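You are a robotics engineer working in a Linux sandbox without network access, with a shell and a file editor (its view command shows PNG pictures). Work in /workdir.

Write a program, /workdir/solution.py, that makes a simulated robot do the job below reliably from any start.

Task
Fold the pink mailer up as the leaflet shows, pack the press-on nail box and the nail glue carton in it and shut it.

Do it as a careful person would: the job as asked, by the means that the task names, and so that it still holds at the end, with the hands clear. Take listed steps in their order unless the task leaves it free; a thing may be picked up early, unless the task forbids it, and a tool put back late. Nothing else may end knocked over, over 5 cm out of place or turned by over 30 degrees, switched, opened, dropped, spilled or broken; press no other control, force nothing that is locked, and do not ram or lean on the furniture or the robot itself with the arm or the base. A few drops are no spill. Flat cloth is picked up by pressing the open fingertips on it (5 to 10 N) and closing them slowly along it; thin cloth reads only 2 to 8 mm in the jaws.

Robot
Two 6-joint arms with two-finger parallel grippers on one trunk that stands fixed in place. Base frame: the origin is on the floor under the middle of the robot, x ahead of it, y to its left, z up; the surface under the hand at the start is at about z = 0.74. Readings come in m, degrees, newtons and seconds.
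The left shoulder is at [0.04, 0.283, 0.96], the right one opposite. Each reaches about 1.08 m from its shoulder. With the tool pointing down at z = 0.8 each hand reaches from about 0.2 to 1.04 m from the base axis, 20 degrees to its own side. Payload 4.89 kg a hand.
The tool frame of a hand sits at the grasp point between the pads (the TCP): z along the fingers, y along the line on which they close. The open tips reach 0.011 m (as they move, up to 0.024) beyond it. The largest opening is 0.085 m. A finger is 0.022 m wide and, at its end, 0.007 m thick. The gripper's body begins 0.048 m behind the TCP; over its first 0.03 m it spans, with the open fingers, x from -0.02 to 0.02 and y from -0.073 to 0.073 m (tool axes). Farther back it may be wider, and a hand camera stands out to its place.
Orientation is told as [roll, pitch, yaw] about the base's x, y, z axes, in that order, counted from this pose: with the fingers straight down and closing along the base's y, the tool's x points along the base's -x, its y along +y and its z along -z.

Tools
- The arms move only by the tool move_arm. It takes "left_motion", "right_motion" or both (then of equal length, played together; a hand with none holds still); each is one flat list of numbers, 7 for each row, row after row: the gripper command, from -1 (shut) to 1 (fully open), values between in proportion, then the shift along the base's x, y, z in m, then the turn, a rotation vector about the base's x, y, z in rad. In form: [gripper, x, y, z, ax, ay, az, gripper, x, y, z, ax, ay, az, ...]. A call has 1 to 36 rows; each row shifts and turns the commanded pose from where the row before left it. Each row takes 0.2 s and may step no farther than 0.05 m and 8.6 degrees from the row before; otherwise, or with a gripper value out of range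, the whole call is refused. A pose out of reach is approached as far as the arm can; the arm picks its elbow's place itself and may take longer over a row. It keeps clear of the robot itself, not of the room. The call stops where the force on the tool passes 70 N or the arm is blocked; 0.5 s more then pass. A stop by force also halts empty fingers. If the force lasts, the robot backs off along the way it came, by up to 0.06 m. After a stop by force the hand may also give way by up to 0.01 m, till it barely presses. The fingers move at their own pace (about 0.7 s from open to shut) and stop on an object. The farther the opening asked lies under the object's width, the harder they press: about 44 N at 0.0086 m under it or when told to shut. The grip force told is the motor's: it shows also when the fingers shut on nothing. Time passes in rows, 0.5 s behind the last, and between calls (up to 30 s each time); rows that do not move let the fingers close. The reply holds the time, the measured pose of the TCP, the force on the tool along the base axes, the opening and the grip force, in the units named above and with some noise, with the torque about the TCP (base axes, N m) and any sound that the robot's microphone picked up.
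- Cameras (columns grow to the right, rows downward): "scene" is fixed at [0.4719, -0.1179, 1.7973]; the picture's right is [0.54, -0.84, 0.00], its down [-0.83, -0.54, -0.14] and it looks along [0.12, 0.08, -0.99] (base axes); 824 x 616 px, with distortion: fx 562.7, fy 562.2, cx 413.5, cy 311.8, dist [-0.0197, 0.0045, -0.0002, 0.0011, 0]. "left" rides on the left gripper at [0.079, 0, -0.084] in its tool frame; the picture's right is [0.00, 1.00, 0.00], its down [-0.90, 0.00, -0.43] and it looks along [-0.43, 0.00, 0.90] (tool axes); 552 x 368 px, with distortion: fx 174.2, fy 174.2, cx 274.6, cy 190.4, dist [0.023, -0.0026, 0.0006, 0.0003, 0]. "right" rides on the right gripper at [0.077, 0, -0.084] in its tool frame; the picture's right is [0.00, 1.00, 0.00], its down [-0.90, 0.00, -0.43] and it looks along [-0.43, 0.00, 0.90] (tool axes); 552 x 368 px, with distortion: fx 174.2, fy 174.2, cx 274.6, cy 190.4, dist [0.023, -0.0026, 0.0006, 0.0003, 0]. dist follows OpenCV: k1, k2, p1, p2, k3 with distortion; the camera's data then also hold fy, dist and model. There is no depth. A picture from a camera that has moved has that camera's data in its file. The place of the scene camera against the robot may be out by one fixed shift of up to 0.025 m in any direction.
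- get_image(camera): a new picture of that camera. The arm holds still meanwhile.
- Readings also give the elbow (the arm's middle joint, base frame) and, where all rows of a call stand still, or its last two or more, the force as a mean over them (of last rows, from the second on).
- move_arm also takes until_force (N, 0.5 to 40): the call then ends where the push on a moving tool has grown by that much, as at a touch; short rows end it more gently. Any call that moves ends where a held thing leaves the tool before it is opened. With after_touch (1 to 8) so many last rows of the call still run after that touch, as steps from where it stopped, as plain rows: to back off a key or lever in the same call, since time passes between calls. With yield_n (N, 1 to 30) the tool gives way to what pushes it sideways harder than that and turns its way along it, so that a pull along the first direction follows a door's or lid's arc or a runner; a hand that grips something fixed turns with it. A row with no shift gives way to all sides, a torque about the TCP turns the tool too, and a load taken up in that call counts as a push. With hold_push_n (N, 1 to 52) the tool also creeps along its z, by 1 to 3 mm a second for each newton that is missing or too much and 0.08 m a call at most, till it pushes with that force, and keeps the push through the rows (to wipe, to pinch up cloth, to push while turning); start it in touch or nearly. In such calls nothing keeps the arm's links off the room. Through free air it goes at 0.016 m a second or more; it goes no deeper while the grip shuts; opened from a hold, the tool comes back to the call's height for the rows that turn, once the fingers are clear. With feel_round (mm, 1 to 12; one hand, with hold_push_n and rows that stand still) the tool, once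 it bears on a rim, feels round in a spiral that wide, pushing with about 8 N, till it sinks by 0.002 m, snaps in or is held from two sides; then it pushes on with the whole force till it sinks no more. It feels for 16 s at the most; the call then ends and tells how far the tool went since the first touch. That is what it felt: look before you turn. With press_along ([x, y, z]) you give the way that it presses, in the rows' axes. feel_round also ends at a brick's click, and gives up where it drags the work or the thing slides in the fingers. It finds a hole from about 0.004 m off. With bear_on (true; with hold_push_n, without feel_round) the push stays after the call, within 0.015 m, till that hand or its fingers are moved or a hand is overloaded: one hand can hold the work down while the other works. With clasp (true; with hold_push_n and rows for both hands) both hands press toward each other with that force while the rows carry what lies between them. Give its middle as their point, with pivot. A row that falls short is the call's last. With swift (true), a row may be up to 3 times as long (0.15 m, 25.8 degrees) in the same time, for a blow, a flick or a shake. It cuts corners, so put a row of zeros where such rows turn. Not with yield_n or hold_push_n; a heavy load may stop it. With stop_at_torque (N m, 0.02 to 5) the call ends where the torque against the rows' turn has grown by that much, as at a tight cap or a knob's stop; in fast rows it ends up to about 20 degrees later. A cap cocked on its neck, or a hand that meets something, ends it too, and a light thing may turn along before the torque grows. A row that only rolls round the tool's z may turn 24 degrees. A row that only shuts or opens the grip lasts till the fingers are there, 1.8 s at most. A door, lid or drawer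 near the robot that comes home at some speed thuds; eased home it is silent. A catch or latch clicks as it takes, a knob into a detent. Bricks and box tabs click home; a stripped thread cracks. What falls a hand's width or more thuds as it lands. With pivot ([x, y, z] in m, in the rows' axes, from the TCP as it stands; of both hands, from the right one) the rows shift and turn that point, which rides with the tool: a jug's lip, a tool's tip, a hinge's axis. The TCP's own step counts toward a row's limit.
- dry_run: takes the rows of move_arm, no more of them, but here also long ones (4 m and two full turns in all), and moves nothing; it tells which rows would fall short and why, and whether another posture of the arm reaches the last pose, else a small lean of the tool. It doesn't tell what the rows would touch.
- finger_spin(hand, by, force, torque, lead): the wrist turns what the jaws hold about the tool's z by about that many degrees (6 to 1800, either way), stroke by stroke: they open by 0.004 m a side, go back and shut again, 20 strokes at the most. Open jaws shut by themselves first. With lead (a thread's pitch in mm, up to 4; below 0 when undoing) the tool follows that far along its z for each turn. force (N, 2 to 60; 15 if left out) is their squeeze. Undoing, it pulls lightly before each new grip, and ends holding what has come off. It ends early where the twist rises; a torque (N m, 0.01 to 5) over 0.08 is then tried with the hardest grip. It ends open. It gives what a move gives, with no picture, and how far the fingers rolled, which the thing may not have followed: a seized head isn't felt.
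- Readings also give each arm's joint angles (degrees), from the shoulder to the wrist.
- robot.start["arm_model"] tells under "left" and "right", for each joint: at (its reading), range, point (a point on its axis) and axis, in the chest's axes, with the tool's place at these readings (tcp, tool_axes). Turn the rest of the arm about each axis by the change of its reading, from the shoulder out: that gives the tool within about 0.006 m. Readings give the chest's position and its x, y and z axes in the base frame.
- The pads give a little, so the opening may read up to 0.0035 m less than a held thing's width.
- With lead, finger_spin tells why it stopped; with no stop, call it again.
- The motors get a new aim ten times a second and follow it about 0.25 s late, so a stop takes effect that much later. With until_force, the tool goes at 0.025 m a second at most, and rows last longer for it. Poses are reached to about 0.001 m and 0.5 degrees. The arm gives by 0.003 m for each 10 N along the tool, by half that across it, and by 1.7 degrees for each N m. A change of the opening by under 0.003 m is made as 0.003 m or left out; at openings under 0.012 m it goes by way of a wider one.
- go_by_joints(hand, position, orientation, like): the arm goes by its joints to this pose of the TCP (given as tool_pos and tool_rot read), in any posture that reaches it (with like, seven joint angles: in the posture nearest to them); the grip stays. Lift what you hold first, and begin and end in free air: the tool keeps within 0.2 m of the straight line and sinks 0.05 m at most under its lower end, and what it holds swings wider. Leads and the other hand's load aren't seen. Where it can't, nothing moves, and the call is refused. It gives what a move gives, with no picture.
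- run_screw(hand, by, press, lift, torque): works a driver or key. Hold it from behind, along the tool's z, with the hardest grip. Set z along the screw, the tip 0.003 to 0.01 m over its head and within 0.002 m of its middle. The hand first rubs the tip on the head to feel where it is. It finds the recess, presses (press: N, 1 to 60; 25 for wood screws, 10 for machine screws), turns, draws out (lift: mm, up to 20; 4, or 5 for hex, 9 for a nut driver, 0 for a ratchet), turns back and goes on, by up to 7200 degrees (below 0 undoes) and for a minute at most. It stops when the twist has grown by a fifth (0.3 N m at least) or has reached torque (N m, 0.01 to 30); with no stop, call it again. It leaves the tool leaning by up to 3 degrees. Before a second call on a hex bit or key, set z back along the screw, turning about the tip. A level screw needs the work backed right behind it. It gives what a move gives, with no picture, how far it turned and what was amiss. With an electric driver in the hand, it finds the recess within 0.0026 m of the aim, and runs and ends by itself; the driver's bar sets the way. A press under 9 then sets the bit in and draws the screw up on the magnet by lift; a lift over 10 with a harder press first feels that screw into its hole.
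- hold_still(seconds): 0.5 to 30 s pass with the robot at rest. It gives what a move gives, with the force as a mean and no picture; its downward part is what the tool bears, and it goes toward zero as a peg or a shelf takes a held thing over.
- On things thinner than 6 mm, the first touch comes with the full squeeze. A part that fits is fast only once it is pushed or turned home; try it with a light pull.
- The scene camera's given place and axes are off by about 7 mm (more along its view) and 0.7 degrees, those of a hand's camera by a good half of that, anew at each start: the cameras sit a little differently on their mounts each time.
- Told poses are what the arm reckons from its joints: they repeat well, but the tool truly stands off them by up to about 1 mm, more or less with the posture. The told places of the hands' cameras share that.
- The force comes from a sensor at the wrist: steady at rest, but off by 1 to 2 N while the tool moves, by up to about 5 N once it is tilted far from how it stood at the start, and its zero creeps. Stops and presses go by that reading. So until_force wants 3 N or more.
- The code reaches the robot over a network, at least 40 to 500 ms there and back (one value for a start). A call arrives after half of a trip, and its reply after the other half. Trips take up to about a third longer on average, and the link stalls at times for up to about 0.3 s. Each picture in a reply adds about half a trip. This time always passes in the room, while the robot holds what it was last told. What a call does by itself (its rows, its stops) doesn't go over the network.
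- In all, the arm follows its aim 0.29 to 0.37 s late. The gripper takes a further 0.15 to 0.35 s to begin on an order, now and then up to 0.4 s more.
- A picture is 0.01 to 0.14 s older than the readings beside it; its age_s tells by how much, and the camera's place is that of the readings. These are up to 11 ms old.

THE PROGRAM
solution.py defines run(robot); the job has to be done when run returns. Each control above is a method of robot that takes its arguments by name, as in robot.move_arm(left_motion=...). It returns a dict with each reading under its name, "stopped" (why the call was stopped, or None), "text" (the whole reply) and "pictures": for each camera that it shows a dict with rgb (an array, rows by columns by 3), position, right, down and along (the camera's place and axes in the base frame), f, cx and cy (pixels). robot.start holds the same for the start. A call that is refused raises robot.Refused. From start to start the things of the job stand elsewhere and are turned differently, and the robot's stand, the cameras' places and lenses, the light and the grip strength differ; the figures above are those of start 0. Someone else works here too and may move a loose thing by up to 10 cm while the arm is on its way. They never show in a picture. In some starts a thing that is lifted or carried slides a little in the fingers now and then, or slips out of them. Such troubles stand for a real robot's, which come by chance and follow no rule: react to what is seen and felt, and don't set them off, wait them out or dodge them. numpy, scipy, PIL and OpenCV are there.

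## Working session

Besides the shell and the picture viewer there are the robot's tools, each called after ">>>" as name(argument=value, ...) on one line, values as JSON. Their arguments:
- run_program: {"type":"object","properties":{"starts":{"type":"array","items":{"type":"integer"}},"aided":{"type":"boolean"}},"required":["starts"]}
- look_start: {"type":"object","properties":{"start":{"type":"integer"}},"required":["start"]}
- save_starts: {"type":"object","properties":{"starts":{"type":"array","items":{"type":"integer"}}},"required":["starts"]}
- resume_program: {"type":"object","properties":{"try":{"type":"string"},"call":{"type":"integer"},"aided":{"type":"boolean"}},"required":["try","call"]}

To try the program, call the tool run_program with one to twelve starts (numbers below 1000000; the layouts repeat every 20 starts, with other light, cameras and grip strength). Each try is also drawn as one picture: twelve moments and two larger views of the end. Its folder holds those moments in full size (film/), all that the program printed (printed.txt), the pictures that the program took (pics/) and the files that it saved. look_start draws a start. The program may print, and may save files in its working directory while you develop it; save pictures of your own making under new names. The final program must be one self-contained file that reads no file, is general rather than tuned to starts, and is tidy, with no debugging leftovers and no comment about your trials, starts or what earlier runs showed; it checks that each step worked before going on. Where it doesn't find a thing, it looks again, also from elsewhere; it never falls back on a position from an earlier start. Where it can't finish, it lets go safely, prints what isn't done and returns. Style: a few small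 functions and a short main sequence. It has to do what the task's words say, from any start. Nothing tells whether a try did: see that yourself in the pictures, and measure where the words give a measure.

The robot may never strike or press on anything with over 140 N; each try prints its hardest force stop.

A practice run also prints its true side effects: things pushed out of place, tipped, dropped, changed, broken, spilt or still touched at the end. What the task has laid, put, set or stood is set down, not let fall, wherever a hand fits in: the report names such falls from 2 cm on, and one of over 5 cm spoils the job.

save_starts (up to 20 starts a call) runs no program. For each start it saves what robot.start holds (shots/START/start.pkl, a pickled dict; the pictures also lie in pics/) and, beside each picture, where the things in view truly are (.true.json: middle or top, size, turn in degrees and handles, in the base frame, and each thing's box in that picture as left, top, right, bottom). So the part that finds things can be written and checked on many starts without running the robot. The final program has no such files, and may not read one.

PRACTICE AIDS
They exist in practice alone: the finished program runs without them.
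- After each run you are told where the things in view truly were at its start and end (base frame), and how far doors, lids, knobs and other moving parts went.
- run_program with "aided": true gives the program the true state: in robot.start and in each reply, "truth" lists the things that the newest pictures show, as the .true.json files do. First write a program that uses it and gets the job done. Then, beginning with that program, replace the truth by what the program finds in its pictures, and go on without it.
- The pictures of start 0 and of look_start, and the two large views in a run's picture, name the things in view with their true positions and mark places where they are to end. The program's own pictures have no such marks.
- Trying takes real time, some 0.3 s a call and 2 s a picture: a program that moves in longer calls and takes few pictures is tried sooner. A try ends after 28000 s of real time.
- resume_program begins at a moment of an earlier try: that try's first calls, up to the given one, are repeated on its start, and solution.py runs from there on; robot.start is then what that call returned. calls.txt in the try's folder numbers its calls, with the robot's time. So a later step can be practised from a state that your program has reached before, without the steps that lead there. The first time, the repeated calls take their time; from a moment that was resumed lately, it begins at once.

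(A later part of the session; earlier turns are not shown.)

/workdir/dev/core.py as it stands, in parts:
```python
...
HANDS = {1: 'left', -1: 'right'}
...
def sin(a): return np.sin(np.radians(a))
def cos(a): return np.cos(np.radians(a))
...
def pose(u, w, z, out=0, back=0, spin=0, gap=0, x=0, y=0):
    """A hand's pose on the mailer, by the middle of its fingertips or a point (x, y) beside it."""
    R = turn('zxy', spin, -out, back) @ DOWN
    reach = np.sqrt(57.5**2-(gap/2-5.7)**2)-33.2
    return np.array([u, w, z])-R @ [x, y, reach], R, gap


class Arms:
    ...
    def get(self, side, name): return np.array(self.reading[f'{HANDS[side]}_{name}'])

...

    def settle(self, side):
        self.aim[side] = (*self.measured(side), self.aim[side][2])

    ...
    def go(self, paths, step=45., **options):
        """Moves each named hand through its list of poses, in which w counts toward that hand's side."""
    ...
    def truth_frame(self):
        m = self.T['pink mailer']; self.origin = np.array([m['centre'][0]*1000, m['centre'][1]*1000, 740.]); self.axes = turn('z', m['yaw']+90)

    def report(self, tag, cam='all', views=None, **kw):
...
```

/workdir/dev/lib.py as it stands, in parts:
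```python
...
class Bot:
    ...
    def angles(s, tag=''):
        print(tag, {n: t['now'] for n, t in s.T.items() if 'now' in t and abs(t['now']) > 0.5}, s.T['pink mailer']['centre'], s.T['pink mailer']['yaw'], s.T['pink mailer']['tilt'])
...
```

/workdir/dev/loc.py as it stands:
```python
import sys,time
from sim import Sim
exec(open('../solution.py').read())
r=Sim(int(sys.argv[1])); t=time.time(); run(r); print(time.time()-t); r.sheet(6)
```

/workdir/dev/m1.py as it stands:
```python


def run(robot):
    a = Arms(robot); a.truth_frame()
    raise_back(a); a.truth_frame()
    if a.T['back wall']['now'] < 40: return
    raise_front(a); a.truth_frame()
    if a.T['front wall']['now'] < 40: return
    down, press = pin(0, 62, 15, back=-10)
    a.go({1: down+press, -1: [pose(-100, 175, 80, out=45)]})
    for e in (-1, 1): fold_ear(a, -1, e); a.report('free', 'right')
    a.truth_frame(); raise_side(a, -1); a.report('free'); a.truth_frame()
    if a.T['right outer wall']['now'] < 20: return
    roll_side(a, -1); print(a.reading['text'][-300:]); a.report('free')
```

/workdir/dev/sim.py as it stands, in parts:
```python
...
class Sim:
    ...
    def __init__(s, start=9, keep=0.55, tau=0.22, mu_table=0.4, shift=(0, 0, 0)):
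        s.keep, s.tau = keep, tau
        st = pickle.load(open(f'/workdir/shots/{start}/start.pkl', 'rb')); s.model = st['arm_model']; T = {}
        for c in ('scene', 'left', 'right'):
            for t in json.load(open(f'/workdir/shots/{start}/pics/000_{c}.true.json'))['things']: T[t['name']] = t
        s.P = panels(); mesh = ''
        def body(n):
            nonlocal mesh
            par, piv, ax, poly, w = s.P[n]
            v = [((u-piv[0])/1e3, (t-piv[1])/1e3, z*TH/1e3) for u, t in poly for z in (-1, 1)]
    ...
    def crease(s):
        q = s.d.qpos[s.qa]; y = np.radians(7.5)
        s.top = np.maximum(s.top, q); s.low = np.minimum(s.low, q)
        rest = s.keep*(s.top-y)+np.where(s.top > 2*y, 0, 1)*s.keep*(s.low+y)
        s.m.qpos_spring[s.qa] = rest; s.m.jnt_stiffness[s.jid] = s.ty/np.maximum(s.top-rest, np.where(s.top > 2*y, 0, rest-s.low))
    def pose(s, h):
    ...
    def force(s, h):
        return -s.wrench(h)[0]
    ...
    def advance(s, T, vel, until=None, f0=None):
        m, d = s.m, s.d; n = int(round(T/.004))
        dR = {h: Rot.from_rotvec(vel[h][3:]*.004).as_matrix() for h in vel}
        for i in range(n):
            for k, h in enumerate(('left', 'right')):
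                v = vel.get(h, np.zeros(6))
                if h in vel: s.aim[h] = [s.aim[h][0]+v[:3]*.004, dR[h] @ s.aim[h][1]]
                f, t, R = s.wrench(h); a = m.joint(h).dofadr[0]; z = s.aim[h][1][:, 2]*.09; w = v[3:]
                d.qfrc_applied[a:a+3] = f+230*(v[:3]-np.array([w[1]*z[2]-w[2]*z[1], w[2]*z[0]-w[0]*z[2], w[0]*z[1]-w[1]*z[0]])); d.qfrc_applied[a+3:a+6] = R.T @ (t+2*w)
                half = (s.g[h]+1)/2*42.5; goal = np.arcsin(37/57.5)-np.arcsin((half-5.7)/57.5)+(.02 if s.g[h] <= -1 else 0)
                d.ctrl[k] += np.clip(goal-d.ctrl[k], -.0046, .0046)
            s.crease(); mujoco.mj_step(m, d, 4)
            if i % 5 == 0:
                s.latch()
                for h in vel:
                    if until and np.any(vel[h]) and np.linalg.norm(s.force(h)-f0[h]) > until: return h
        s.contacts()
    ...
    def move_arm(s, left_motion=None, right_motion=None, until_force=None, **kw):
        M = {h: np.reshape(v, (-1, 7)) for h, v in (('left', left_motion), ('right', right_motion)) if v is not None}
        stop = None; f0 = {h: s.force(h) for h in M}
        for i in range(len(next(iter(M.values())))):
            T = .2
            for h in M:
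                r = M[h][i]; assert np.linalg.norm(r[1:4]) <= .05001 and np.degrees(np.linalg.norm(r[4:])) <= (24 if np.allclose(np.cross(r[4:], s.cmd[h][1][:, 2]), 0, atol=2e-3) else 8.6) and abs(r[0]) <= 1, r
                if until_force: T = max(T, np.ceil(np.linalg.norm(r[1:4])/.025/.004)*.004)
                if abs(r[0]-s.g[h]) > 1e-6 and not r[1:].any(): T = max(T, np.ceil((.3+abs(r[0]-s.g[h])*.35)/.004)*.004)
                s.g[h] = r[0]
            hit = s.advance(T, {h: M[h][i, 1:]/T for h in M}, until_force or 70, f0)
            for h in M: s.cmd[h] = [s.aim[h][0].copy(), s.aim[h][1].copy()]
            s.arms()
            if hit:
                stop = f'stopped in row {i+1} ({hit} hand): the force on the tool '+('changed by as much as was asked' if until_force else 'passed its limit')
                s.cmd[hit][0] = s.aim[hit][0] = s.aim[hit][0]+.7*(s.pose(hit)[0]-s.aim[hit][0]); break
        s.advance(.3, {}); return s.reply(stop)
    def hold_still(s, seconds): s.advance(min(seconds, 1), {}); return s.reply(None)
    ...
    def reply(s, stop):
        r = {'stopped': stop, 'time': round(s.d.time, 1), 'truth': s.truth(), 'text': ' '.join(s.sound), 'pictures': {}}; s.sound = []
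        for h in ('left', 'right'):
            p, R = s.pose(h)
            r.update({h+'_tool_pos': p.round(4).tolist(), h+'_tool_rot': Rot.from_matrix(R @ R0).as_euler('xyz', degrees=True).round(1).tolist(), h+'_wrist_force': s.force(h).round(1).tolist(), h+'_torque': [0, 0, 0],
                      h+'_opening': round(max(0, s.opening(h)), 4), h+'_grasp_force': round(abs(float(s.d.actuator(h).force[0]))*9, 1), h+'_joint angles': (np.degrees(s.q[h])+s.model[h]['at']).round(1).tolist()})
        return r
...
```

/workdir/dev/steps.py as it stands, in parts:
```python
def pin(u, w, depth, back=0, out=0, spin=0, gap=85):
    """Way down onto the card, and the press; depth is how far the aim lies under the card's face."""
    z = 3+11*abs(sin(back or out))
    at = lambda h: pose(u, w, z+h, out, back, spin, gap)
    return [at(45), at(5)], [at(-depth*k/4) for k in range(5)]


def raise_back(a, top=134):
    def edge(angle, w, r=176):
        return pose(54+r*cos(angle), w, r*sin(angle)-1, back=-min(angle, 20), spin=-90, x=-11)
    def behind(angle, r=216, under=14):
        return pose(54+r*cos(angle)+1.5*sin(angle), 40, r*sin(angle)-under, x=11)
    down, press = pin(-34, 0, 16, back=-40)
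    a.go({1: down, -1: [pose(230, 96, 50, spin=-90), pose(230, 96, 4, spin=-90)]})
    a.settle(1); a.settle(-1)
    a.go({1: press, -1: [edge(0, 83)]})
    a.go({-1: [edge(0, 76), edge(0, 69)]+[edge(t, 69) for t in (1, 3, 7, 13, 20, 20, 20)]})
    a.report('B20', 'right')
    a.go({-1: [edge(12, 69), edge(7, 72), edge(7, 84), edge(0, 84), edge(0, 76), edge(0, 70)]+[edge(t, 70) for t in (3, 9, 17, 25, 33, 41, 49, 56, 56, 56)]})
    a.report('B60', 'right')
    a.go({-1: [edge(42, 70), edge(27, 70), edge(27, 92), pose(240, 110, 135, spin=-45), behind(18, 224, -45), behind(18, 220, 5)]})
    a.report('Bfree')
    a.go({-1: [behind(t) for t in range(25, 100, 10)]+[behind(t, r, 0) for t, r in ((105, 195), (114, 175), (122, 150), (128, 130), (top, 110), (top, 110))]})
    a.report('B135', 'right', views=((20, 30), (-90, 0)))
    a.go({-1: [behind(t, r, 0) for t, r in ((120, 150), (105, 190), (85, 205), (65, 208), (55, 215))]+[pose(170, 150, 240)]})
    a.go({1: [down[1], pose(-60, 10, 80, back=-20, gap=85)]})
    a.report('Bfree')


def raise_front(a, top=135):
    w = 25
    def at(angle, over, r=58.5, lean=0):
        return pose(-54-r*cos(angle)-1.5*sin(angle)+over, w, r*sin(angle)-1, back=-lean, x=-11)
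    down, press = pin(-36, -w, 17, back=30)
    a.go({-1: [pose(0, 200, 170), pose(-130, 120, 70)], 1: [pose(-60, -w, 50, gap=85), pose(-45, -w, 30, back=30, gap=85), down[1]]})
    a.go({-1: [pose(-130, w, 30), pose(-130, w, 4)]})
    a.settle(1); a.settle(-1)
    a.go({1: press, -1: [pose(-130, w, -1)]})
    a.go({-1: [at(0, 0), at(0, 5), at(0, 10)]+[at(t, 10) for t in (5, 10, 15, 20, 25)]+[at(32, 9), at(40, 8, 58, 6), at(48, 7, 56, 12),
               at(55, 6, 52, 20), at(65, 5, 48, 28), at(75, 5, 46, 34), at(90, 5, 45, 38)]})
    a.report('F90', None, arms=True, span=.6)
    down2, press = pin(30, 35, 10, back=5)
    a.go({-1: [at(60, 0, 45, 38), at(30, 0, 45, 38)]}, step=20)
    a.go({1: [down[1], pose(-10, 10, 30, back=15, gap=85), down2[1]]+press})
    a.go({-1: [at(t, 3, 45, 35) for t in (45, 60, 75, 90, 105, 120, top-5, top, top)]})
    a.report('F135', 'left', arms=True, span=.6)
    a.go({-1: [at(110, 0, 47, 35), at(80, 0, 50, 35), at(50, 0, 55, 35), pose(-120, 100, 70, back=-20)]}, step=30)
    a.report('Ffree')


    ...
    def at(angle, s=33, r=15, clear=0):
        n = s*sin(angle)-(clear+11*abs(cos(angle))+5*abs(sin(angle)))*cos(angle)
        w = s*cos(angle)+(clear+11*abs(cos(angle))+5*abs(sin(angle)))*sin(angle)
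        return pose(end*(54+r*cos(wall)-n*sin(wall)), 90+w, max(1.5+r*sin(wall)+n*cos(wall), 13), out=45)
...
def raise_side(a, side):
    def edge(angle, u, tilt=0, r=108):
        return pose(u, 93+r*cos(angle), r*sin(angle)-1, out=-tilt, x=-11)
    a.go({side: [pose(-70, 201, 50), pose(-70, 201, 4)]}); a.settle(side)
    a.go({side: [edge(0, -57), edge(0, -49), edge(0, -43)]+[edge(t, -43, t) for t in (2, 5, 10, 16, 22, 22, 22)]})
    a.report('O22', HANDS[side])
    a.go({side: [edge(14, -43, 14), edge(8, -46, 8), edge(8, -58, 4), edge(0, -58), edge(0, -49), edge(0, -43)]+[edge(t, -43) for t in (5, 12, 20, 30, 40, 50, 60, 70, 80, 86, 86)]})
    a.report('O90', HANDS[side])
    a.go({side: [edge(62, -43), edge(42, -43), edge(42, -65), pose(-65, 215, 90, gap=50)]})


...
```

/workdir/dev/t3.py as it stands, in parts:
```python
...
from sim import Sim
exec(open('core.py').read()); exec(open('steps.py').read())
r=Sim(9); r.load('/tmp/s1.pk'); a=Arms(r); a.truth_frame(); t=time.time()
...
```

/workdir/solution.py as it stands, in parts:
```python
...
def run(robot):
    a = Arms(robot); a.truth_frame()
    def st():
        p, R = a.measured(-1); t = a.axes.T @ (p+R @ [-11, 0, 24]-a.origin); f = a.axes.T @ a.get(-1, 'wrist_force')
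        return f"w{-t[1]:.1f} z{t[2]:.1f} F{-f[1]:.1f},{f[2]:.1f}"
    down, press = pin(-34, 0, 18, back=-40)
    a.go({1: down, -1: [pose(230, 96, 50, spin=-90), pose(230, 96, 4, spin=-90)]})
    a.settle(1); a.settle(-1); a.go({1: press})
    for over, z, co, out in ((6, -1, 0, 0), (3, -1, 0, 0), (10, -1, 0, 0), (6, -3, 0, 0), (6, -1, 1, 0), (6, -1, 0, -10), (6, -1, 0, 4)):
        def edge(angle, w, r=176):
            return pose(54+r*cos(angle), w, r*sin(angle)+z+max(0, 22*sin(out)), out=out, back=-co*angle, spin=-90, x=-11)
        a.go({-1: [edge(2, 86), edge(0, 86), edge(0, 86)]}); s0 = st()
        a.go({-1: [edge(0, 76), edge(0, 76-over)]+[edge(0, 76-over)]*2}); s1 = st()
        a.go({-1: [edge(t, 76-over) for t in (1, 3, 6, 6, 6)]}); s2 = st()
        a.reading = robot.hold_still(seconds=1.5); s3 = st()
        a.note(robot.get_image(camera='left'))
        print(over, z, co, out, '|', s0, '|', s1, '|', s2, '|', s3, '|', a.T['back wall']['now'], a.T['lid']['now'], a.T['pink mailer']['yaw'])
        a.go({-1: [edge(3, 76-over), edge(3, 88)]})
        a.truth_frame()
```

```bash
cd /workdir/dev; python3 - <<'E'
s=open('sim.py').read()
s=s.replace("""                v = vel.get(h, np.zeros(6))
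                if h in vel: s.aim[h] = [s.aim[h][0]+v[:3]*.004, dR[h] @ s.aim[h][1]]
""","""                if h in vel: s.cmd[h] = [s.cmd[h][0]+vel[h][:3]*.004, dR[h] @ s.cmd[h][1]]
                M = s.cmd[h][1] @ s.aim[h][1].T; v = np.r_[s.cmd[h][0]-s.aim[h][0], .5*(M[2, 1]-M[1, 2]), .5*(M[0, 2]-M[2, 0]), .5*(M[1, 0]-M[0, 1])]/s.lag
                if abs(v).max() > 1e-6: s.aim[h] = [s.aim[h][0]+v[:3]*.004, cv2.Rodrigues(v[3:]*.004)[0] @ s.aim[h][1]]
""")
s=s.replace("            for h in M: s.cmd[h] = [s.aim[h][0].copy(), s.aim[h][1].copy()]\n","")
s=s.replace("s.advance(.3, {}); return s.reply(stop)","s.advance(.7, {}); return s.reply(stop)").replace("s.keep, s.tau = keep, tau","s.keep, s.tau = keep, tau; s.lag = .16")
open('sim.py','w').write(s)
s=open('steps.py').read()
s=s.replace("[edge(0, 76), edge(0, 69)]+[edge(t, 69) for t in (1, 3, 7, 13, 20, 20, 20)]","[edge(0, 76)]+[edge(t, 71) for t in (0, 0, 0, 0, 1, 3, 7, 13, 20, 20, 20)]")
s=s.replace("[edge(12, 69), edge(7, 72), edge(7, 84), edge(0, 84), edge(0, 76), edge(0, 70)]+[edge(t, 70) for t in (3, 9,","[edge(12, 71), edge(7, 72), edge(7, 84), edge(0, 84), edge(0, 84), edge(0, 76)]+[edge(t, 70) for t in (0, 0, 3, 9,")
s=s.replace("[edge(t, -43, t) for t in (2, 5,","[edge(t, -43, t) for t in (0, 0, 0, 2, 5,").replace("edge(0, -58), edge(0, -49), edge(0, -43)]+[edge(t, -43) for t in (5, 12","edge(0, -58), edge(0, -58), edge(0, -49), edge(0, -43)]+[edge(t, -43) for t in (0, 5, 12")
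s=s.replace("[at(t, 10) for t in (5, 10,","[at(t, 10) for t in (0, 0, 0, 5, 10,")
s=s.replace("a.report('B20', 'right')","a.report('B20', 'left')").replace("a.report('B60', 'right')","a.report('B60', 'left')").replace("a.report('B135', 'right',","a.report('B135', 'left',").replace("pin(-34, 0, 16, back=-40)","pin(-34, 0, 18, back=-40)")
s=s.replace("    a.go({-1: [edge(42, 70)","    if a.T['back wall']['now'] < 30: raise SystemExit\n    a.go({-1: [edge(42, 70)")
open('steps.py','w').write(s)
E
cat core.py steps.py m1.py > ../solution.py; python3 loc.py 9 | cut -c1-150
```

```text
B20 t8.1  lF[0,1,48]o85.0 rF[3,-7,-1]o0.0 box 0,0,2 y0.4 t0 | BW16 L6
B60 t12.4  lF[0,2,49]o85.0 rF[-1,-7,-4]o0.0 box 0,1,2 y0.8 t1 | BW54 L5
Bfree t16.7  lF[1,3,48]o85.0 rF[0,0,0]o0.0 box 0,1,2 y0.7 t0 | BW23
B135 t20.2  lF[1,2,48]o85.0 rF[0,0,5]o0.0 box 0,1,2 y0.7 t0 | BW131 L7
Bfree t24.8  lF[0,0,0]o84.2 rF[0,0,0]o0.0 box -0,1,2 y0.7 t0 | BW65
F90 t35.2  lF[4,1,46]o85.0 rF[-5,0,4]o0.0 box 0,0,2 y0.7 t0 |
F135 t41.9  lF[-1,-1,27]o84.8 rF[-10,-1,7]o0.0 box 2,-0,2 y0.9 t0 | FW133 BW65 LFE-3 RFE-3
Ffree t43.8  lF[-1,-1,27]o84.9 rF[0,0,0]o0.0 box 2,-0,2 y0.8 t0 | FW69 BW65
ear t50.8  lF[1,0,40]o85.0 rF[2,-2,1]o0.0 box -2,3,1 y0.8 t0 | FW59 BW65 RFE177
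free t52.7  lF[1,0,40]o85.0 rF[0,0,0]o0.0 box -2,3,1 y0.8 t0 | FW69 BW65 RFE93
ear t57.2  lF[0,0,40]o85.0 rF[-3,-2,1]o0.0 box -2,3,1 y0.8 t0 | FW69 BW50 RFE93 RBE179
free t59.1  lF[0,0,40]o85.0 rF[0,0,0]o0.0 box -2,3,1 y0.8 t0 | FW69 BW65 RFE93 RBE94
O22 t64.7  lF[2,1,40]o85.0 rF[-6,-2,-1]o0.0 box 2,0,1 y1.5 t0 | FW69 BW65 RFE93 RBE94 ROW18 RWT4 RIW3
O90 t69.2  lF[3,0,40]o85.0 rF[0,-1,-1]o0.0 box 2,0,1 y1.6 t0 | FW69 BW65 RFE93 RBE94 ROW87 RWT3 RIW3
free t70.9  lF[2,0,40]o85.0 rF[0,0,0]o48.6 box 2,0,1 y1.5 t0 | FW69 BW65 RFE93 RBE94 ROW43
up t74.4  lF[2,0,40]o85.0 rF[0,-1,-1]o48.4 box -0,0,1 y1.5 t0 | FW69 BW65 RFE93 RBE94 ROW87 RWT4 RIW3
over t76.1  lF[2,0,40]o85.0 rF[0,-2,5]o48.8 box -0,0,1 y1.5 t0 | FW67 BW64 RFE107 RBE106 ROW96 RWT66 RIW19
down t77.8  lF[2,0,40]o85.0 rF[0,1,3]o36.6 box -0,0,1 y1.5 t0 | FW68 BW65 RFE89 RBE89 ROW88 RWT70 RIW83
shut t80.1  lF[1,1,40]o85.0 rF[0,-1,2]o9.6 box -0,0,1 y1.5 t0 | FW66 BW63 RFE89 RBE89 ROW89 RWT67 RIW113

free t81.6  lF[1,0,40]o85.0 rF[0,0,0]o28.2 box -0,0,1 y1.5 t0 | FW69 BW65 RFE93 RBE94 ROW49 RWT36 RIW58
19.60078239440918
```

>>> run_program(starts=[9,2], aided=true)

```text
start 9: the program ran to its end; ended at 89 s after 47 calls; force stops 0; side effects: mailer is still touched; mailer left side is still touched; picture: runs/015_start9/film.png
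truly, at the start (base frame, m): pink mailer middle [0.503, -0.05, 0.741], turned -90.0 degrees; press-on nail box middle [0.596, 0.234, 0.748], turned 58.0 degrees; pink mailer inside top [0.507, -0.051, 0.743], turned -90.0 degrees; nail glue carton middle [0.575, -0.335, 0.748], turned -110.0 degrees; pink mailer right inner wall middle [0.502, -0.239, 0.741], turned to 0.0 degrees (shut 90.0, open 0.0); pink mailer right back ear middle [0.584, -0.165, 0.741], turned to 0.0 degrees (shut 90.0, open 0.0); pink mailer right wall top middle [0.502, -0.206, 0.741], turned to 0.0 degrees (shut 90.0, open 0.0); pink mailer right lid wing middle [0.668, -0.155, 0.741], turned to 0.0 degrees (shut 90.0, open 0.0); pink mailer left inner wall middle [0.504, 0.138, 0.741], turned to 0.0 degrees (shut 90.0, open 0.0); pink mailer left wall top middle [0.504, 0.105, 0.741], turned to 0.0 degrees (shut 90.0, open 0.0); pink mailer right outer wall middle [0.502, -0.173, 0.741], turned to -0.0 degrees (shut 90.0, open 0.0); pink mailer left outer wall middle [0.503, 0.073, 0.741], turned to -0.0 degrees (shut 90.0, open 0.0); pink mailer left back ear middle [0.585, 0.063, 0.741], turned to 0.0 degrees (shut 90.0, open 0.0); pink mailer left front ear middle [0.421, 0.064, 0.741], turned to -0.0 degrees (shut 90.0, open 0.0); pink mailer right front ear middle [0.42, -0.164, 0.741], turned to -0.0 degrees (shut 90.0, open 0.0); pink mailer left lid wing middle [0.669, 0.052, 0.741], turned to 0.0 degrees (shut 90.0, open 0.0)
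truly, at the end (base frame, m): pink mailer middle [0.522, -0.047, 0.741], turned -85.0 degrees; press-on nail box middle [0.596, 0.234, 0.748], turned 58.0 degrees; pink mailer inside top [0.526, -0.047, 0.743], turned -85.0 degrees; nail glue carton middle [0.575, -0.335, 0.748], turned -110.0 degrees; pink mailer left outer wall middle [0.512, 0.076, 0.741], turned to -0.0 degrees (shut 90.0, open 0.0); pink mailer left front ear middle [0.44, 0.06, 0.762], turned to 0.0 degrees (shut 90.0, open 0.0); pink mailer front wall middle [0.449, -0.053, 0.763], turned to 48.1 degrees (shut 90.0, open 0.0); pink mailer left back ear middle [0.586, 0.073, 0.762], turned to 0.1 degrees (shut 90.0, open 0.0); pink mailer back wall middle [0.596, -0.041, 0.763], turned to 45.8 degrees (shut 90.0, open 0.0); pink mailer left wall top middle [0.509, 0.108, 0.741], turned to 0.1 degrees (shut 90.0, open 0.0); pink mailer left inner wall middle [0.506, 0.141, 0.742], turned to 0.0 degrees (shut 90.0, open 0.0); pink mailer right inner wall middle [0.538, -0.234, 0.743], turned to 1.0 degrees (shut 90.0, open 0.0); pink mailer left lid wing middle [0.607, 0.064, 0.837], turned to 0.0 degrees (shut 90.0, open 0.0); pink mailer lid middle [0.616, -0.039, 0.836], turned to 45.7 degrees (shut 90.0, open 0.0); pink mailer right wall top middle [0.535, -0.202, 0.742], turned to 0.9 degrees (shut 90.0, open 0.0); pink mailer right front ear middle [0.475, -0.14, 0.778], turned to 92.3 degrees (shut 90.0, open 0.0)
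truly, parts that move: pink mailer right inner wall turns from 90 (shut) to 0 (open) degrees: 0 at the start, 0 to 1.1 on the way, 1 at the end; pink mailer right back ear turns from 90 (shut) to 0 (open) degrees: 0 at the start, 0 to 160.8 on the way, 85.4 at the end; pink mailer right wall top turns from 90 (shut) to 0 (open) degrees: 0 at the start, 0 to 0.9 on the way, 0.9 at the end; pink mailer right lid wing turns from 90 (shut) to 0 (open) degrees: 0 at the start, -0.3 to 1.3 on the way, 1.3 at the end; pink mailer left inner wall turns from 90 (shut) to 0 (open) degrees: 0 at the start, 0 to 0 on the way, 0 at the end; pink mailer left wall top turns from 90 (shut) to 0 (open) degrees: 0 at the start, 0 to 0.1 on the way, 0.1 at the end; pink mailer right outer wall turns from 90 (shut) to 0 (open) degrees: -0 at the start, -0 to 0.4 on the way, 0.1 at the end; pink mailer left outer wall turns from 90 (shut) to 0 (open) degrees: -0 at the start, -0 to 0.7 on the way, -0 at the end
B20 t8.8  lF[-1,3,40]o86.0 rF[3,-9,0]o0.0 box 0,1,2 y1.0 t0 | L10 BW13
B60 t13.8  lF[1,4,41]o86.0 rF[0,-7,-2]o0.0 box 1,1,2 y1.0 t0 | L11 BW50
Bfree t18.8  lF[0,4,40]o86.0 rF[0,0,1]o0.0 box 1,1,1 y1.0 t0 | BW18
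B135 t23.8  lF[0,4,40]o86.0 rF[2,0,10]o0.0 box 1,1,1 y1.0 t0 | TF-40 L91 BW75
Bfree t30.2  lF[0,-1,0]o85.1 rF[0,1,0]o0.0 box -1,0,1 y1.0 t0 | TF-17 L46 BW50
F90 t43.7  lF[3,3,36]o86.5 rF[-10,-5,40]o0.0 box 0,0,1 y1.0 t0 |
F135 t51.2  lF[-4,2,21]o85.7 rF[-4,-1,5]o0.0 box 15,-0,1 y2.0 t0 | FW121 TF-17? L43 BW44
Ffree t53.8  lF[-4,3,21]o85.7 rF[0,0,0]o0.0 box 15,-0,1 y2.0 t0 | FW62 TF-17? L43 BW44
ear t62.5  lF[-5,3,34]o85.7 rF[2,0,1]o0.0 box -1,1,1 y2.0 t0 | RFE172 FW46 TF-17? L43? BW44
free t65.0  lF[-5,3,33]o85.7 rF[0,2,0]o0.0 box -1,1,1 y2.0 t0 | RFE92 FW48 TF-17? L43? BW44
ear t70.1  lF[-2,4,33]o86.0 rF[-1,-9,1]o0.0 box 3,3,1 y4.0 t0 | RBE161 RFE92 FW48 TF-17? L50 BW43
free t72.7  lF[-2,4,32]o86.0 rF[1,2,0]o0.0 box 3,3,1 y4.0 t0 | RBE85 RFE92 FW48 TF-17? L50? BW46
O22 t79.2  lF[0,2,30]o86.5 rF[0,-1,0]o0.0 box 2,-0,1 y5.0 t0 | RBE85? RFE92 FW48 TF-17? L50? BW46
O90 t84.3  lF[0,2,30]o86.5 rF[0,0,0]o0.0 box 2,-0,1 y5.0 t0 | RBE85 RFE92 FW48 TF-17? L46 BW46
free t87.3  lF[0,3,30]o86.5 rF[0,0,0]o50.1 box 2,-0,1 y5.0 t0 | RBE85? RFE92 FW48 TF-17? L46 BW46

start 2: the program ran to its end; ended at 14 s after 6 calls; force stops 0; side effects: mailer is still touched; picture: runs/015_start2/film.png
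truly, at the start (base frame, m): pink mailer middle [0.451, -0.05, 0.741], turned -92.0 degrees; press-on nail box middle [0.53, 0.334, 0.748], turned 118.0 degrees; pink mailer inside top [0.455, -0.05, 0.743], turned -92.0 degrees; nail glue carton middle [0.519, -0.338, 0.748], turned 156.0 degrees; pink mailer left lid wing middle [0.621, 0.048, 0.741], turned to 0.0 degrees (shut 90.0, open 0.0); pink mailer left back ear middle [0.537, 0.061, 0.741], turned to 0.0 degrees (shut 90.0, open 0.0); pink mailer left inner wall middle [0.458, 0.138, 0.741], turned to 0.0 degrees (shut 90.0, open 0.0); pink mailer left wall top middle [0.457, 0.106, 0.741], turned to 0.0 degrees (shut 90.0, open 0.0); pink mailer left outer wall middle [0.455, 0.073, 0.741], turned to -0.0 degrees (shut 90.0, open 0.0); pink mailer lid middle [0.617, -0.056, 0.741], turned to -0.0 degrees (shut 90.0, open 0.0); pink mailer tuck flap middle [0.695, -0.058, 0.741], turned to -0.0 degrees (shut 90.0, open 0.0); leaflet middle [0.868, -0.035, 0.873], turned -97.0 degrees; pink mailer back wall middle [0.535, -0.053, 0.741], turned to -0.0 degrees (shut 90.0, open 0.0); pink mailer right lid wing middle [0.614, -0.159, 0.741], turned to 0.0 degrees (shut 90.0, open 0.0); pink mailer left front ear middle [0.373, 0.066, 0.741], turned to -0.0 degrees (shut 90.0, open 0.0); pink mailer right back ear middle [0.53, -0.166, 0.741], turned to 0.0 degrees (shut 90.0, open 0.0)
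truly, at the end (base frame, m): pink mailer middle [0.452, -0.049, 0.741], turned -91.0 degrees; press-on nail box middle [0.53, 0.334, 0.748], turned 118.0 degrees; pink mailer inside top [0.456, -0.049, 0.743], turned -91.0 degrees; nail glue carton middle [0.519, -0.338, 0.748], turned 156.0 degrees; pink mailer front wall middle [0.369, -0.048, 0.742], turned to 0.8 degrees (shut 90.0, open 0.0); pink mailer left front ear middle [0.371, 0.066, 0.742], turned to 0.0 degrees (shut 90.0, open 0.0); pink mailer right front ear middle [0.368, -0.162, 0.742], turned to 0.1 degrees (shut 90.0, open 0.0); pink mailer back wall middle [0.536, -0.05, 0.742], turned to 0.0 degrees (shut 90.0, open 0.0); pink mailer left outer wall middle [0.454, 0.074, 0.742], turned to 0.7 degrees (shut 90.0, open 0.0); pink mailer right outer wall middle [0.45, -0.172, 0.742], turned to 0.2 degrees (shut 90.0, open 0.0); pink mailer left wall top middle [0.454, 0.107, 0.742], turned to -0.0 degrees (shut 90.0, open 0.0); pink mailer right wall top middle [0.45, -0.205, 0.742], turned to -0.0 degrees (shut 90.0, open 0.0); pink mailer left back ear middle [0.536, 0.063, 0.742], turned to 0.1 degrees (shut 90.0, open 0.0); pink mailer right back ear middle [0.533, -0.164, 0.742], turned to 0.0 degrees (shut 90.0, open 0.0); pink mailer right lid wing middle [0.617, -0.155, 0.742], turned to 0.3 degrees (shut 90.0, open 0.0); pink mailer lid middle [0.617, -0.052, 0.742], turned to 0.1 degrees (shut 90.0, open 0.0)
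truly, parts that move: pink mailer left lid wing turns from 90 (shut) to 0 (open) degrees: 0 at the start, 0 to 0 on the way, 0 at the end; pink mailer left back ear turns from 90 (shut) to 0 (open) degrees: 0 at the start, 0 to 0.1 on the way, 0.1 at the end; pink mailer left inner wall turns from 90 (shut) to 0 (open) degrees: 0 at the start, 0 to 0 on the way, 0 at the end; pink mailer left wall top turns from 90 (shut) to 0 (open) degrees: 0 at the start, 0 to 0 on the way, -0 at the end; pink mailer left outer wall turns from 90 (shut) to 0 (open) degrees: -0 at the start, -0 to 0.8 on the way, 0.7 at the end; pink mailer lid turns from 90 (shut) to 0 (open) degrees: -0 at the start, -0 to 9.3 on the way, 0.1 at the end; pink mailer tuck flap turns from 90 (shut) to 0 (open) degrees: -0 at the start, -0 to 0.1 on the way, 0.1 at the end; pink mailer back wall turns from 90 (shut) to 0 (open) degrees: -0 at the start, -0 to 13.4 on the way, 0 at the end
B20 t8.4  lF[0,6,41]o85.9 rF[0,-6,0]o0.0 box 1,1,2 y-1.0 t0 | L9 BW13
B60 t13.3  lF[0,5,41]o85.9 rF[-1,-1,0]o0.0 box 1,1,1 y-1.0 t0 |
```

```bash
cd /workdir; cat runs/015_start9/calls.txt | cut -c1-110 | head -24; RUN=runs/015_start9 python3 dev/sheet.py 'film/*.png' 4 0.55 2>&1 | tail -1; cat dev/sheet.py | head -20
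```

```text
1 3.5 s move_arm
2 5.5 s move_arm
3 8.8 s move_arm
4 9.1 s get_image
5 13.8 s move_arm
6 14.0 s get_image
7 18.8 s move_arm
8 19.1 s get_image
9 19.5 s get_image
10 19.9 s get_image
11 23.8 s move_arm
12 24.0 s get_image
13 28.4 s move_arm
14 30.2 s move_arm
15 30.5 s get_image
16 30.8 s get_image
17 31.2 s get_image
18 35.5 s move_arm
19 37.3 s move_arm
20 39.2 s move_arm
21 43.7 s move_arm
22 45.5 s move_arm
23 48.5 s move_arm
24 51.2 s move_arm
import sys,glob
from PIL import Image
import numpy as np
# usage: sheet.py pattern ncol scale [first last] ; run dir = newest unless RUN is set
import os
run=os.environ.get('RUN') or sorted(glob.glob('/workdir/runs/*'))[-1]
fs=sorted(glob.glob(run+'/'+sys.argv[1])); n=int(sys.argv[2]); sc=float(sys.argv[3])
fs=[f for f in fs if '/000_' not in f]
if len(sys.argv)>4: fs=fs[int(sys.argv[4]):int(sys.argv[5])]
ims=[Image.open(f).convert('RGB') for f in fs]
w=int(552*sc);h=int(368*sc)
W=Image.new('RGB',(w*n,h*((len(ims)+n-1)//n)))
from PIL import ImageDraw
for i,im in enumerate(ims):
    if 'scene' not in fs[i] and 'film' not in fs[i]: im=im.rotate(180)
    im=Image.fromarray((255*(np.array(im.resize((w,h),Image.LANCZOS))/255)**0.75).astype(np.uint8))
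    ImageDraw.Draw(im).text((3,3),os.path.basename(fs[i]),fill=(255,255,0))
    W.paste(im,((i%n)*w,(i//n)*h))
W.save('/workdir/view/a.png')
```

View /workdir/view/a.png

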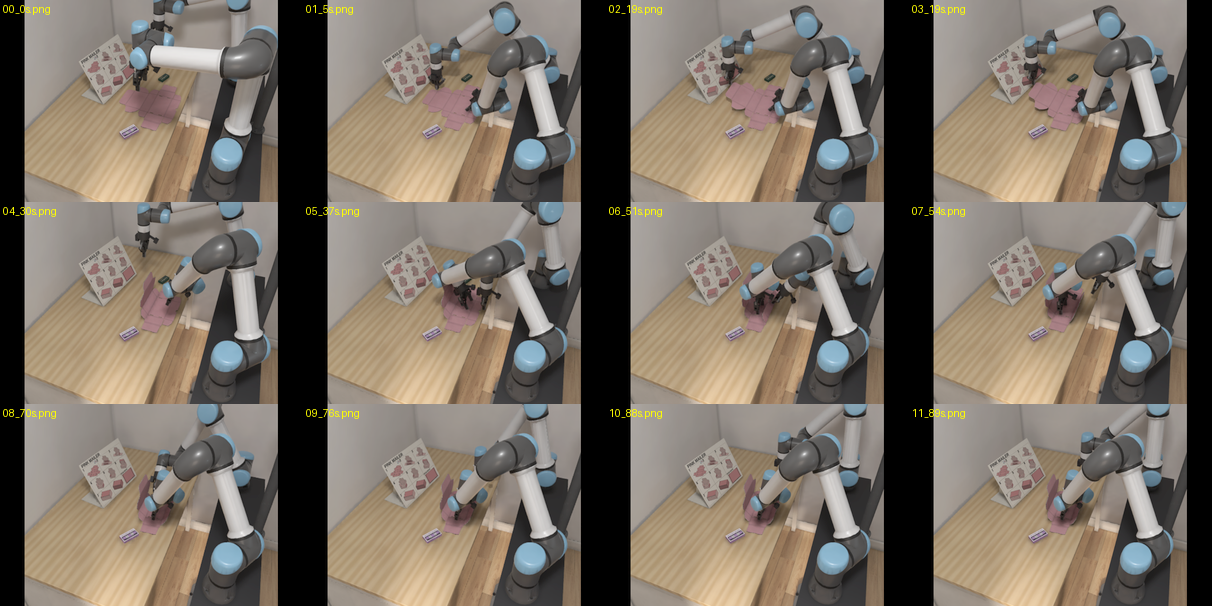

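```bash
cd /workdir/dev; python3 - <<'E'
s=open('core.py').read()
s=s.replace("""    def settle(self""","""    def force(self, side): return self.axes.T @ self.get(side, 'wrist_force')*[1, side, 1]

    def settle(self""")
open('core.py','w').write(s)
s=open('sim.py').read()
s=s.replace("""        rest = s.keep*(s.top-y)+np.where(s.top > 2*y, 0, 1)*s.keep*(s.low+y)
        s.m.qpos_spring[s.qa] = rest; s.m.jnt_stiffness[s.jid] = s.ty/np.maximum(s.top-rest, np.where(s.top > 2*y, 0, rest-s.low))""",
"""        up = s.top > 1.9*y; dn = ~up & (s.low < -1.9*y)
        rest = up*s.keep*(s.top-y)+dn*s.keep*(s.low+y); far = np.where(up, s.top, np.where(dn, -s.low, 1.9*y))
        s.m.qpos_spring[s.qa] = rest; s.m.jnt_stiffness[s.jid] = s.ty*np.interp(far, [.8, 1.5], [1.35, 1])/(far-abs(rest))""")
open('sim.py','w').write(s)
E
cat > steps.py <<'E'


def pin(u, w, depth, back=0, out=0, spin=0, gap=85):
    """Way down onto the card, and the press; depth is how far the aim lies under the card's face."""
    z = 3+11*abs(sin(back or out))
    at = lambda h: pose(u, w, z+h, out, back, spin, gap)
    return [at(45), at(5)], [at(-depth*k/4) for k in range(5)]


def lift(a, side, at, push, angles, rest):
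    """Lifts a flap that lies flat by pressing on its edge. at(angle, depth) is the finger's pose, push the force."""
    for attempt in range(4):
        a.go({side: [at(0, -9)]*3})
        free, depth = a.force(side), 0
        for _ in range(6):
            depth += max(1.5, (push-np.linalg.norm((a.force(side)-free)[:2]))/3)
            a.go({side: [at(0, depth)]*3}, step=6)
            if np.linalg.norm((a.force(side)-free)[:2]) > 0.85*push:
                break
        f1 = a.force(side)-free
        a.go({side: [at(t, depth) for t in angles+[angles[-1]]*2]})
        held = np.linalg.norm(a.force(side)-free)
        print('lift', round(depth, 1), f1.round(1), (a.force(side)-free).round(1))
        if held > 0.45*push:
            a.go({side: [at((angles[-1]+rest)/2, depth), at(rest, depth), at(rest, depth), at(rest, -16)]})
            return True
        a.go({side: [at(angles[-1], -16)]+[at(t, -16) for t in angles[-2::-2]]})
    return False


def raise_back(a, top=134):
    def edge(angle, depth, r=176):
        return pose(54+r*cos(angle), 76-depth, r*sin(angle)-1, back=-min(angle, 24), spin=-90, x=-11)
    def hook(angle, r=180, w=56, out=45, back=0):
        return pose(54+r*cos(angle)+9*sin(angle), w, r*sin(angle)-9*cos(angle), out, back, -90)
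    down, press = pin(-34, 0, 19, back=-40)
    a.go({1: down, -1: [pose(230, 98, 50, spin=-90), pose(230, 98, 4, spin=-90)]})
    a.settle(1); a.settle(-1); a.go({1: press})
    if not lift(a, -1, edge, 6.5, [1, 3, 7, 13, 20, 28, 36, 44, 52], 22): raise SystemExit
    a.report('Bfree', 'left')
    a.go({-1: [hook(14, w=105), hook(12), hook(12)]+[hook(t) for t in range(20, 70, 8)]+[hook(76, 188, 53, 35, 4), hook(84, 196, 48, 22, 8), hook(94, 198, 42, 10, 12), hook(104, 195, 40, 10, 12)]})
    a.report('B104', 'left')
    a.go({-1: [hook(t, r, 40, 10, 12) for t, r in ((112, 180), (119, 160), (125, 135), (130, 110), (top, 100), (top, 100))]})
    a.report('B135', 'left', views=((20, 30), (-90, 0)))
    a.go({-1: [hook(t, r, 40, 10, 12) for t, r in ((122, 140), (108, 185), (85, 203), (65, 208), (55, 215))]+[pose(170, 150, 240, spin=-45)]})
    a.go({1: [down[1], pose(-60, 10, 80, back=-20, gap=85)]})
    a.report('Bfree')


def raise_front(a, top=135):
    w = 25
    def edge(angle, depth):
        r = 58.5-depth*min(1, 1.2-angle/100)
        return pose(-54-r*cos(angle)-1.5*sin(angle), w, r*sin(angle)-1, x=-11, back=-max(0, angle-20)/3)
    def at(angle, r=45):
        return pose(-51-r*cos(angle)-1.5*sin(angle), w, r*sin(angle)-1, back=-36, x=-11)
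    down, press = pin(-36, -w, 19, back=30)
    a.go({-1: [pose(0, 200, 170), pose(-135, 120, 70)], 1: [pose(-60, -w, 50, gap=85), pose(-45, -w, 30, back=30, gap=85), down[1]]})
    a.go({-1: [pose(-135, w, 30), pose(-135, w, 4)]})
    a.settle(1); a.settle(-1); a.go({1: press})
    if not lift(a, -1, edge, 13, [4, 9, 15, 22, 30, 40, 50, 60, 68], 33): raise SystemExit
    a.report('Ffree', 'right')
    down2, press = pin(30, 35, 14, back=5)
    a.go({1: [down[1], pose(-10, 10, 30, back=15, gap=85), down2[1]]+press, -1: [pose(-135, w, 25, back=-25), pose(-120, w, 16, back=-36, x=-11)]})
    a.go({-1: [at(t) for t in (22, 32, 45, 60, 75, 90, 105, 120, top-5, top, top)]})
    a.report('F135', 'left')
    a.go({-1: [at(110, 47), at(80, 50), at(50, 55), pose(-120, 100, 70, back=-20)]}, step=30)
    a.report('Ffree', 'right')


def fold_ear(a, side, end, wall=68, last=176):
    def at(angle, s=33, r=15, clear=0):
        n = s*sin(angle)-(clear+11*abs(cos(angle))+5*abs(sin(angle)))*cos(angle)
        w = s*cos(angle)+(clear+11*abs(cos(angle))+5*abs(sin(angle)))*sin(angle)
        return pose(end*(54+r*cos(wall)-n*sin(wall)), 90+w, max(1.5+r*sin(wall)+n*cos(wall), 13), out=45)
    u = end*97
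    a.go({side: [pose(u, 175, 60, out=45), pose(u, 125, 16, out=45)]+[at(t) for t in range(0, 170, 20)]+[at(last), at(last+8), at(last+8)]}, step=30)
    a.report('ear', None)
    a.go({side: [at(150), at(120), at(90, clear=8), pose(0, 150, 70, out=45)]}, step=30)


def raise_side(a, side):
    def edge(angle, depth, r=108):
        return pose(-49+depth, 93+r*cos(angle), r*sin(angle)-1, out=-min(angle, 24, max(0, 75-angle)), x=-11)
    a.go({side: [pose(-72, 201, 50), pose(-72, 201, 4)]}); a.settle(side)
    if not lift(a, side, edge, 7, [2, 5, 10, 16, 23, 31, 40, 50, 60, 70, 80], 40): raise SystemExit
    a.go({side: [pose(-70, 215, 90, gap=50)]})


def roll_side(a, side):
    def inner(w, z, out, gap=50):
        return pose(0, w, z, out=out, gap=gap, y=-gap/2)
    a.go({side: [inner(220, 60, 35), inner(185, 55, 35), inner(158, 82, 35), inner(130, 98, 35), inner(100, 102, 35), inner(100, 102, 35)]}, step=20)
    a.report('up', HANDS[side], views=((0, 0),))
    a.go({side: [inner(85, 98, 33), inner(70, 88, 30), inner(60, 75, 27), inner(56, 62, 22), inner(56, 62, 22)]}, step=20)
    a.report('over', HANDS[side], views=((0, 0),))
    a.go({side: [inner(56, 50, 15), inner(57, 38, 8), inner(60, 25, 0, 42), inner(62, 18, 0, 38), inner(62, 18, 0, 38)]}, step=20)
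    a.report('down', HANDS[side], views=((0, 0),))
    a.go({side: [pose(0, 90-(g-10)*.3, 16, gap=g) for g in (32, 26, 20, 14)]+[pose(0, 90, 16, gap=7)]*4})
    print(a.reading['text'][-200:])
    a.report('shut', 'all', views=((0, 0),))
    a.go({side: [pose(0, 90, 17, gap=30), pose(0, 90, 17, gap=30), pose(0, 90, 90, gap=30)]})
E
cat > m1.py <<'E'


def run(robot):
    a = Arms(robot); a.truth_frame()
    raise_back(a); a.truth_frame()
    if a.T['back wall']['now'] < 55: return
    raise_front(a); a.truth_frame()
    if a.T['front wall']['now'] < 55: return
    down, press = pin(0, 62, 19, back=-10)
    a.go({1: down+press, -1: [pose(-100, 175, 80, out=45)]})
    for e in (-1, 1): fold_ear(a, -1, e); a.report('free', 'right')
    a.truth_frame(); raise_side(a, -1); a.report('free', 'right'); a.truth_frame()
    roll_side(a, -1); a.report('free')
E
cat core.py steps.py m1.py > ../solution.py; python3 loc.py 9 | cut -c1-150
```

```text
lift 3.7 [0.2 7.1 0.3] [ 1.2  5.9 -4.9]
Bfree t13.9  lF[0,1,51]o85.0 rF[0,0,0]o0.0 box 0,0,2 y0.1 t0 | BW18
   [sim 15.7] contact right_fola / tuck flap 4.8 N
   [sim 17.1] contact right_knka / tuck flap 2.8 N
B104 t19.2  lF[1,26,71]o85.0 rF[12,-47,-2]o0.0 box 4,17,26 y10.0 t21 | FW20 BW90 TF-42 LFE3 LOW3 RLW5
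   [sim 21.1] contact left_body / lid 0.5 N
B135 t21.1  lF[0,22,51]o85.0 rF[1,-2,5]o0.0 box 4,28,2 y9.5 t0 | FW4 BW132 L12 TF-51 LBE-3 RBE-3 RLW4
   [sim 21.5] contact right_cpla / tuck flap 0.9 N
Bfree t26.3  lF[0,0,0]o84.2 rF[0,0,0]o0.0 box 3,22,2 y9.5 t0 | FW7 BW66 TF-51 RLW4
lift 5.8 [-11.9   0.    0.4] [-1.4  0.1 -7.4]
Ffree t41.1  lF[1,1,51]o85.0 rF[0,0,0]o0.0 box 0,-0,2 y9.5 t0 | FW32 BW66 TF-51 RLW4
F135 t47.1  lF[-2,-2,38]o85.0 rF[-11,-3,6]o0.0 box 1,-1,2 y9.6 t0 | FW134 BW66 TF-51 LFE-3 RFE-3 RLW4
Ffree t49.0  lF[-1,-1,38]o85.0 rF[0,0,0]o0.0 box 1,-0,2 y9.6 t0 | FW69 BW66 TF-51 RLW4
ear t56.0  lF[1,0,51]o85.0 rF[2,-1,1]o0.0 box 0,0,2 y9.6 t0 |
free t57.9  lF[1,0,51]o85.0 rF[0,0,0]o0.0 box -4,4,2 y9.5 t0 | FW69 BW66 TF-51 RFE92 RLW4
ear t62.4  lF[0,0,51]o85.0 rF[-3,-3,1]o0.0 box -4,4,2 y9.5 t0 |
free t64.3  lF[0,0,51]o85.0 rF[0,0,0]o0.0 box -4,4,2 y9.5 t0 | FW69 BW66 TF-51 RFE92 RBE94 RLW4
lift 5.3 [-6.3  0.7  0.3] [-5.2  1.  -7.8]
free t78.9  lF[3,1,51]o85.0 rF[0,0,0]o48.6 box 1,0,2 y9.9 t0 | FW69 BW66 TF-51 RFE92 RBE94 ROW39 RLW4
up t82.4  lF[2,1,51]o85.0 rF[0,-1,-1]o48.4 box -0,-0,2 y9.9 t0 | FW69 BW66 TF-51 RFE92 RBE94 ROW86 RWT5 RIW5 RLW4
over t84.1  lF[2,1,51]o85.0 rF[0,-2,7]o48.9 box -0,0,2 y9.8 t0 | FW66 BW63 TF-51 RFE109 RBE107 ROW97 RWT67 RIW14 RLW4
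down t85.8  lF[2,1,51]o85.0 rF[0,1,3]o36.6 box -0,0,2 y9.8 t0 | FW68 BW66 TF-51 RFE89 RBE89 ROW88 RWT68 RIW84 RLW4

shut t88.1  lF[1,1,51]o85.0 rF[0,-1,1]o9.5 box -0,0,2 y9.9 t0 | FW66 BW64 TF-51 RFE89 RBE89 ROW89 RWT66 RIW115 RLW4
free t89.6  lF[1,1,51]o85.0 rF[0,0,0]o28.2 box -0,0,2 y9.9 t0 | FW69 BW66 TF-51 RFE92 RBE94 ROW49 RWT36 RIW60 RLW4
20.51968026161194
```

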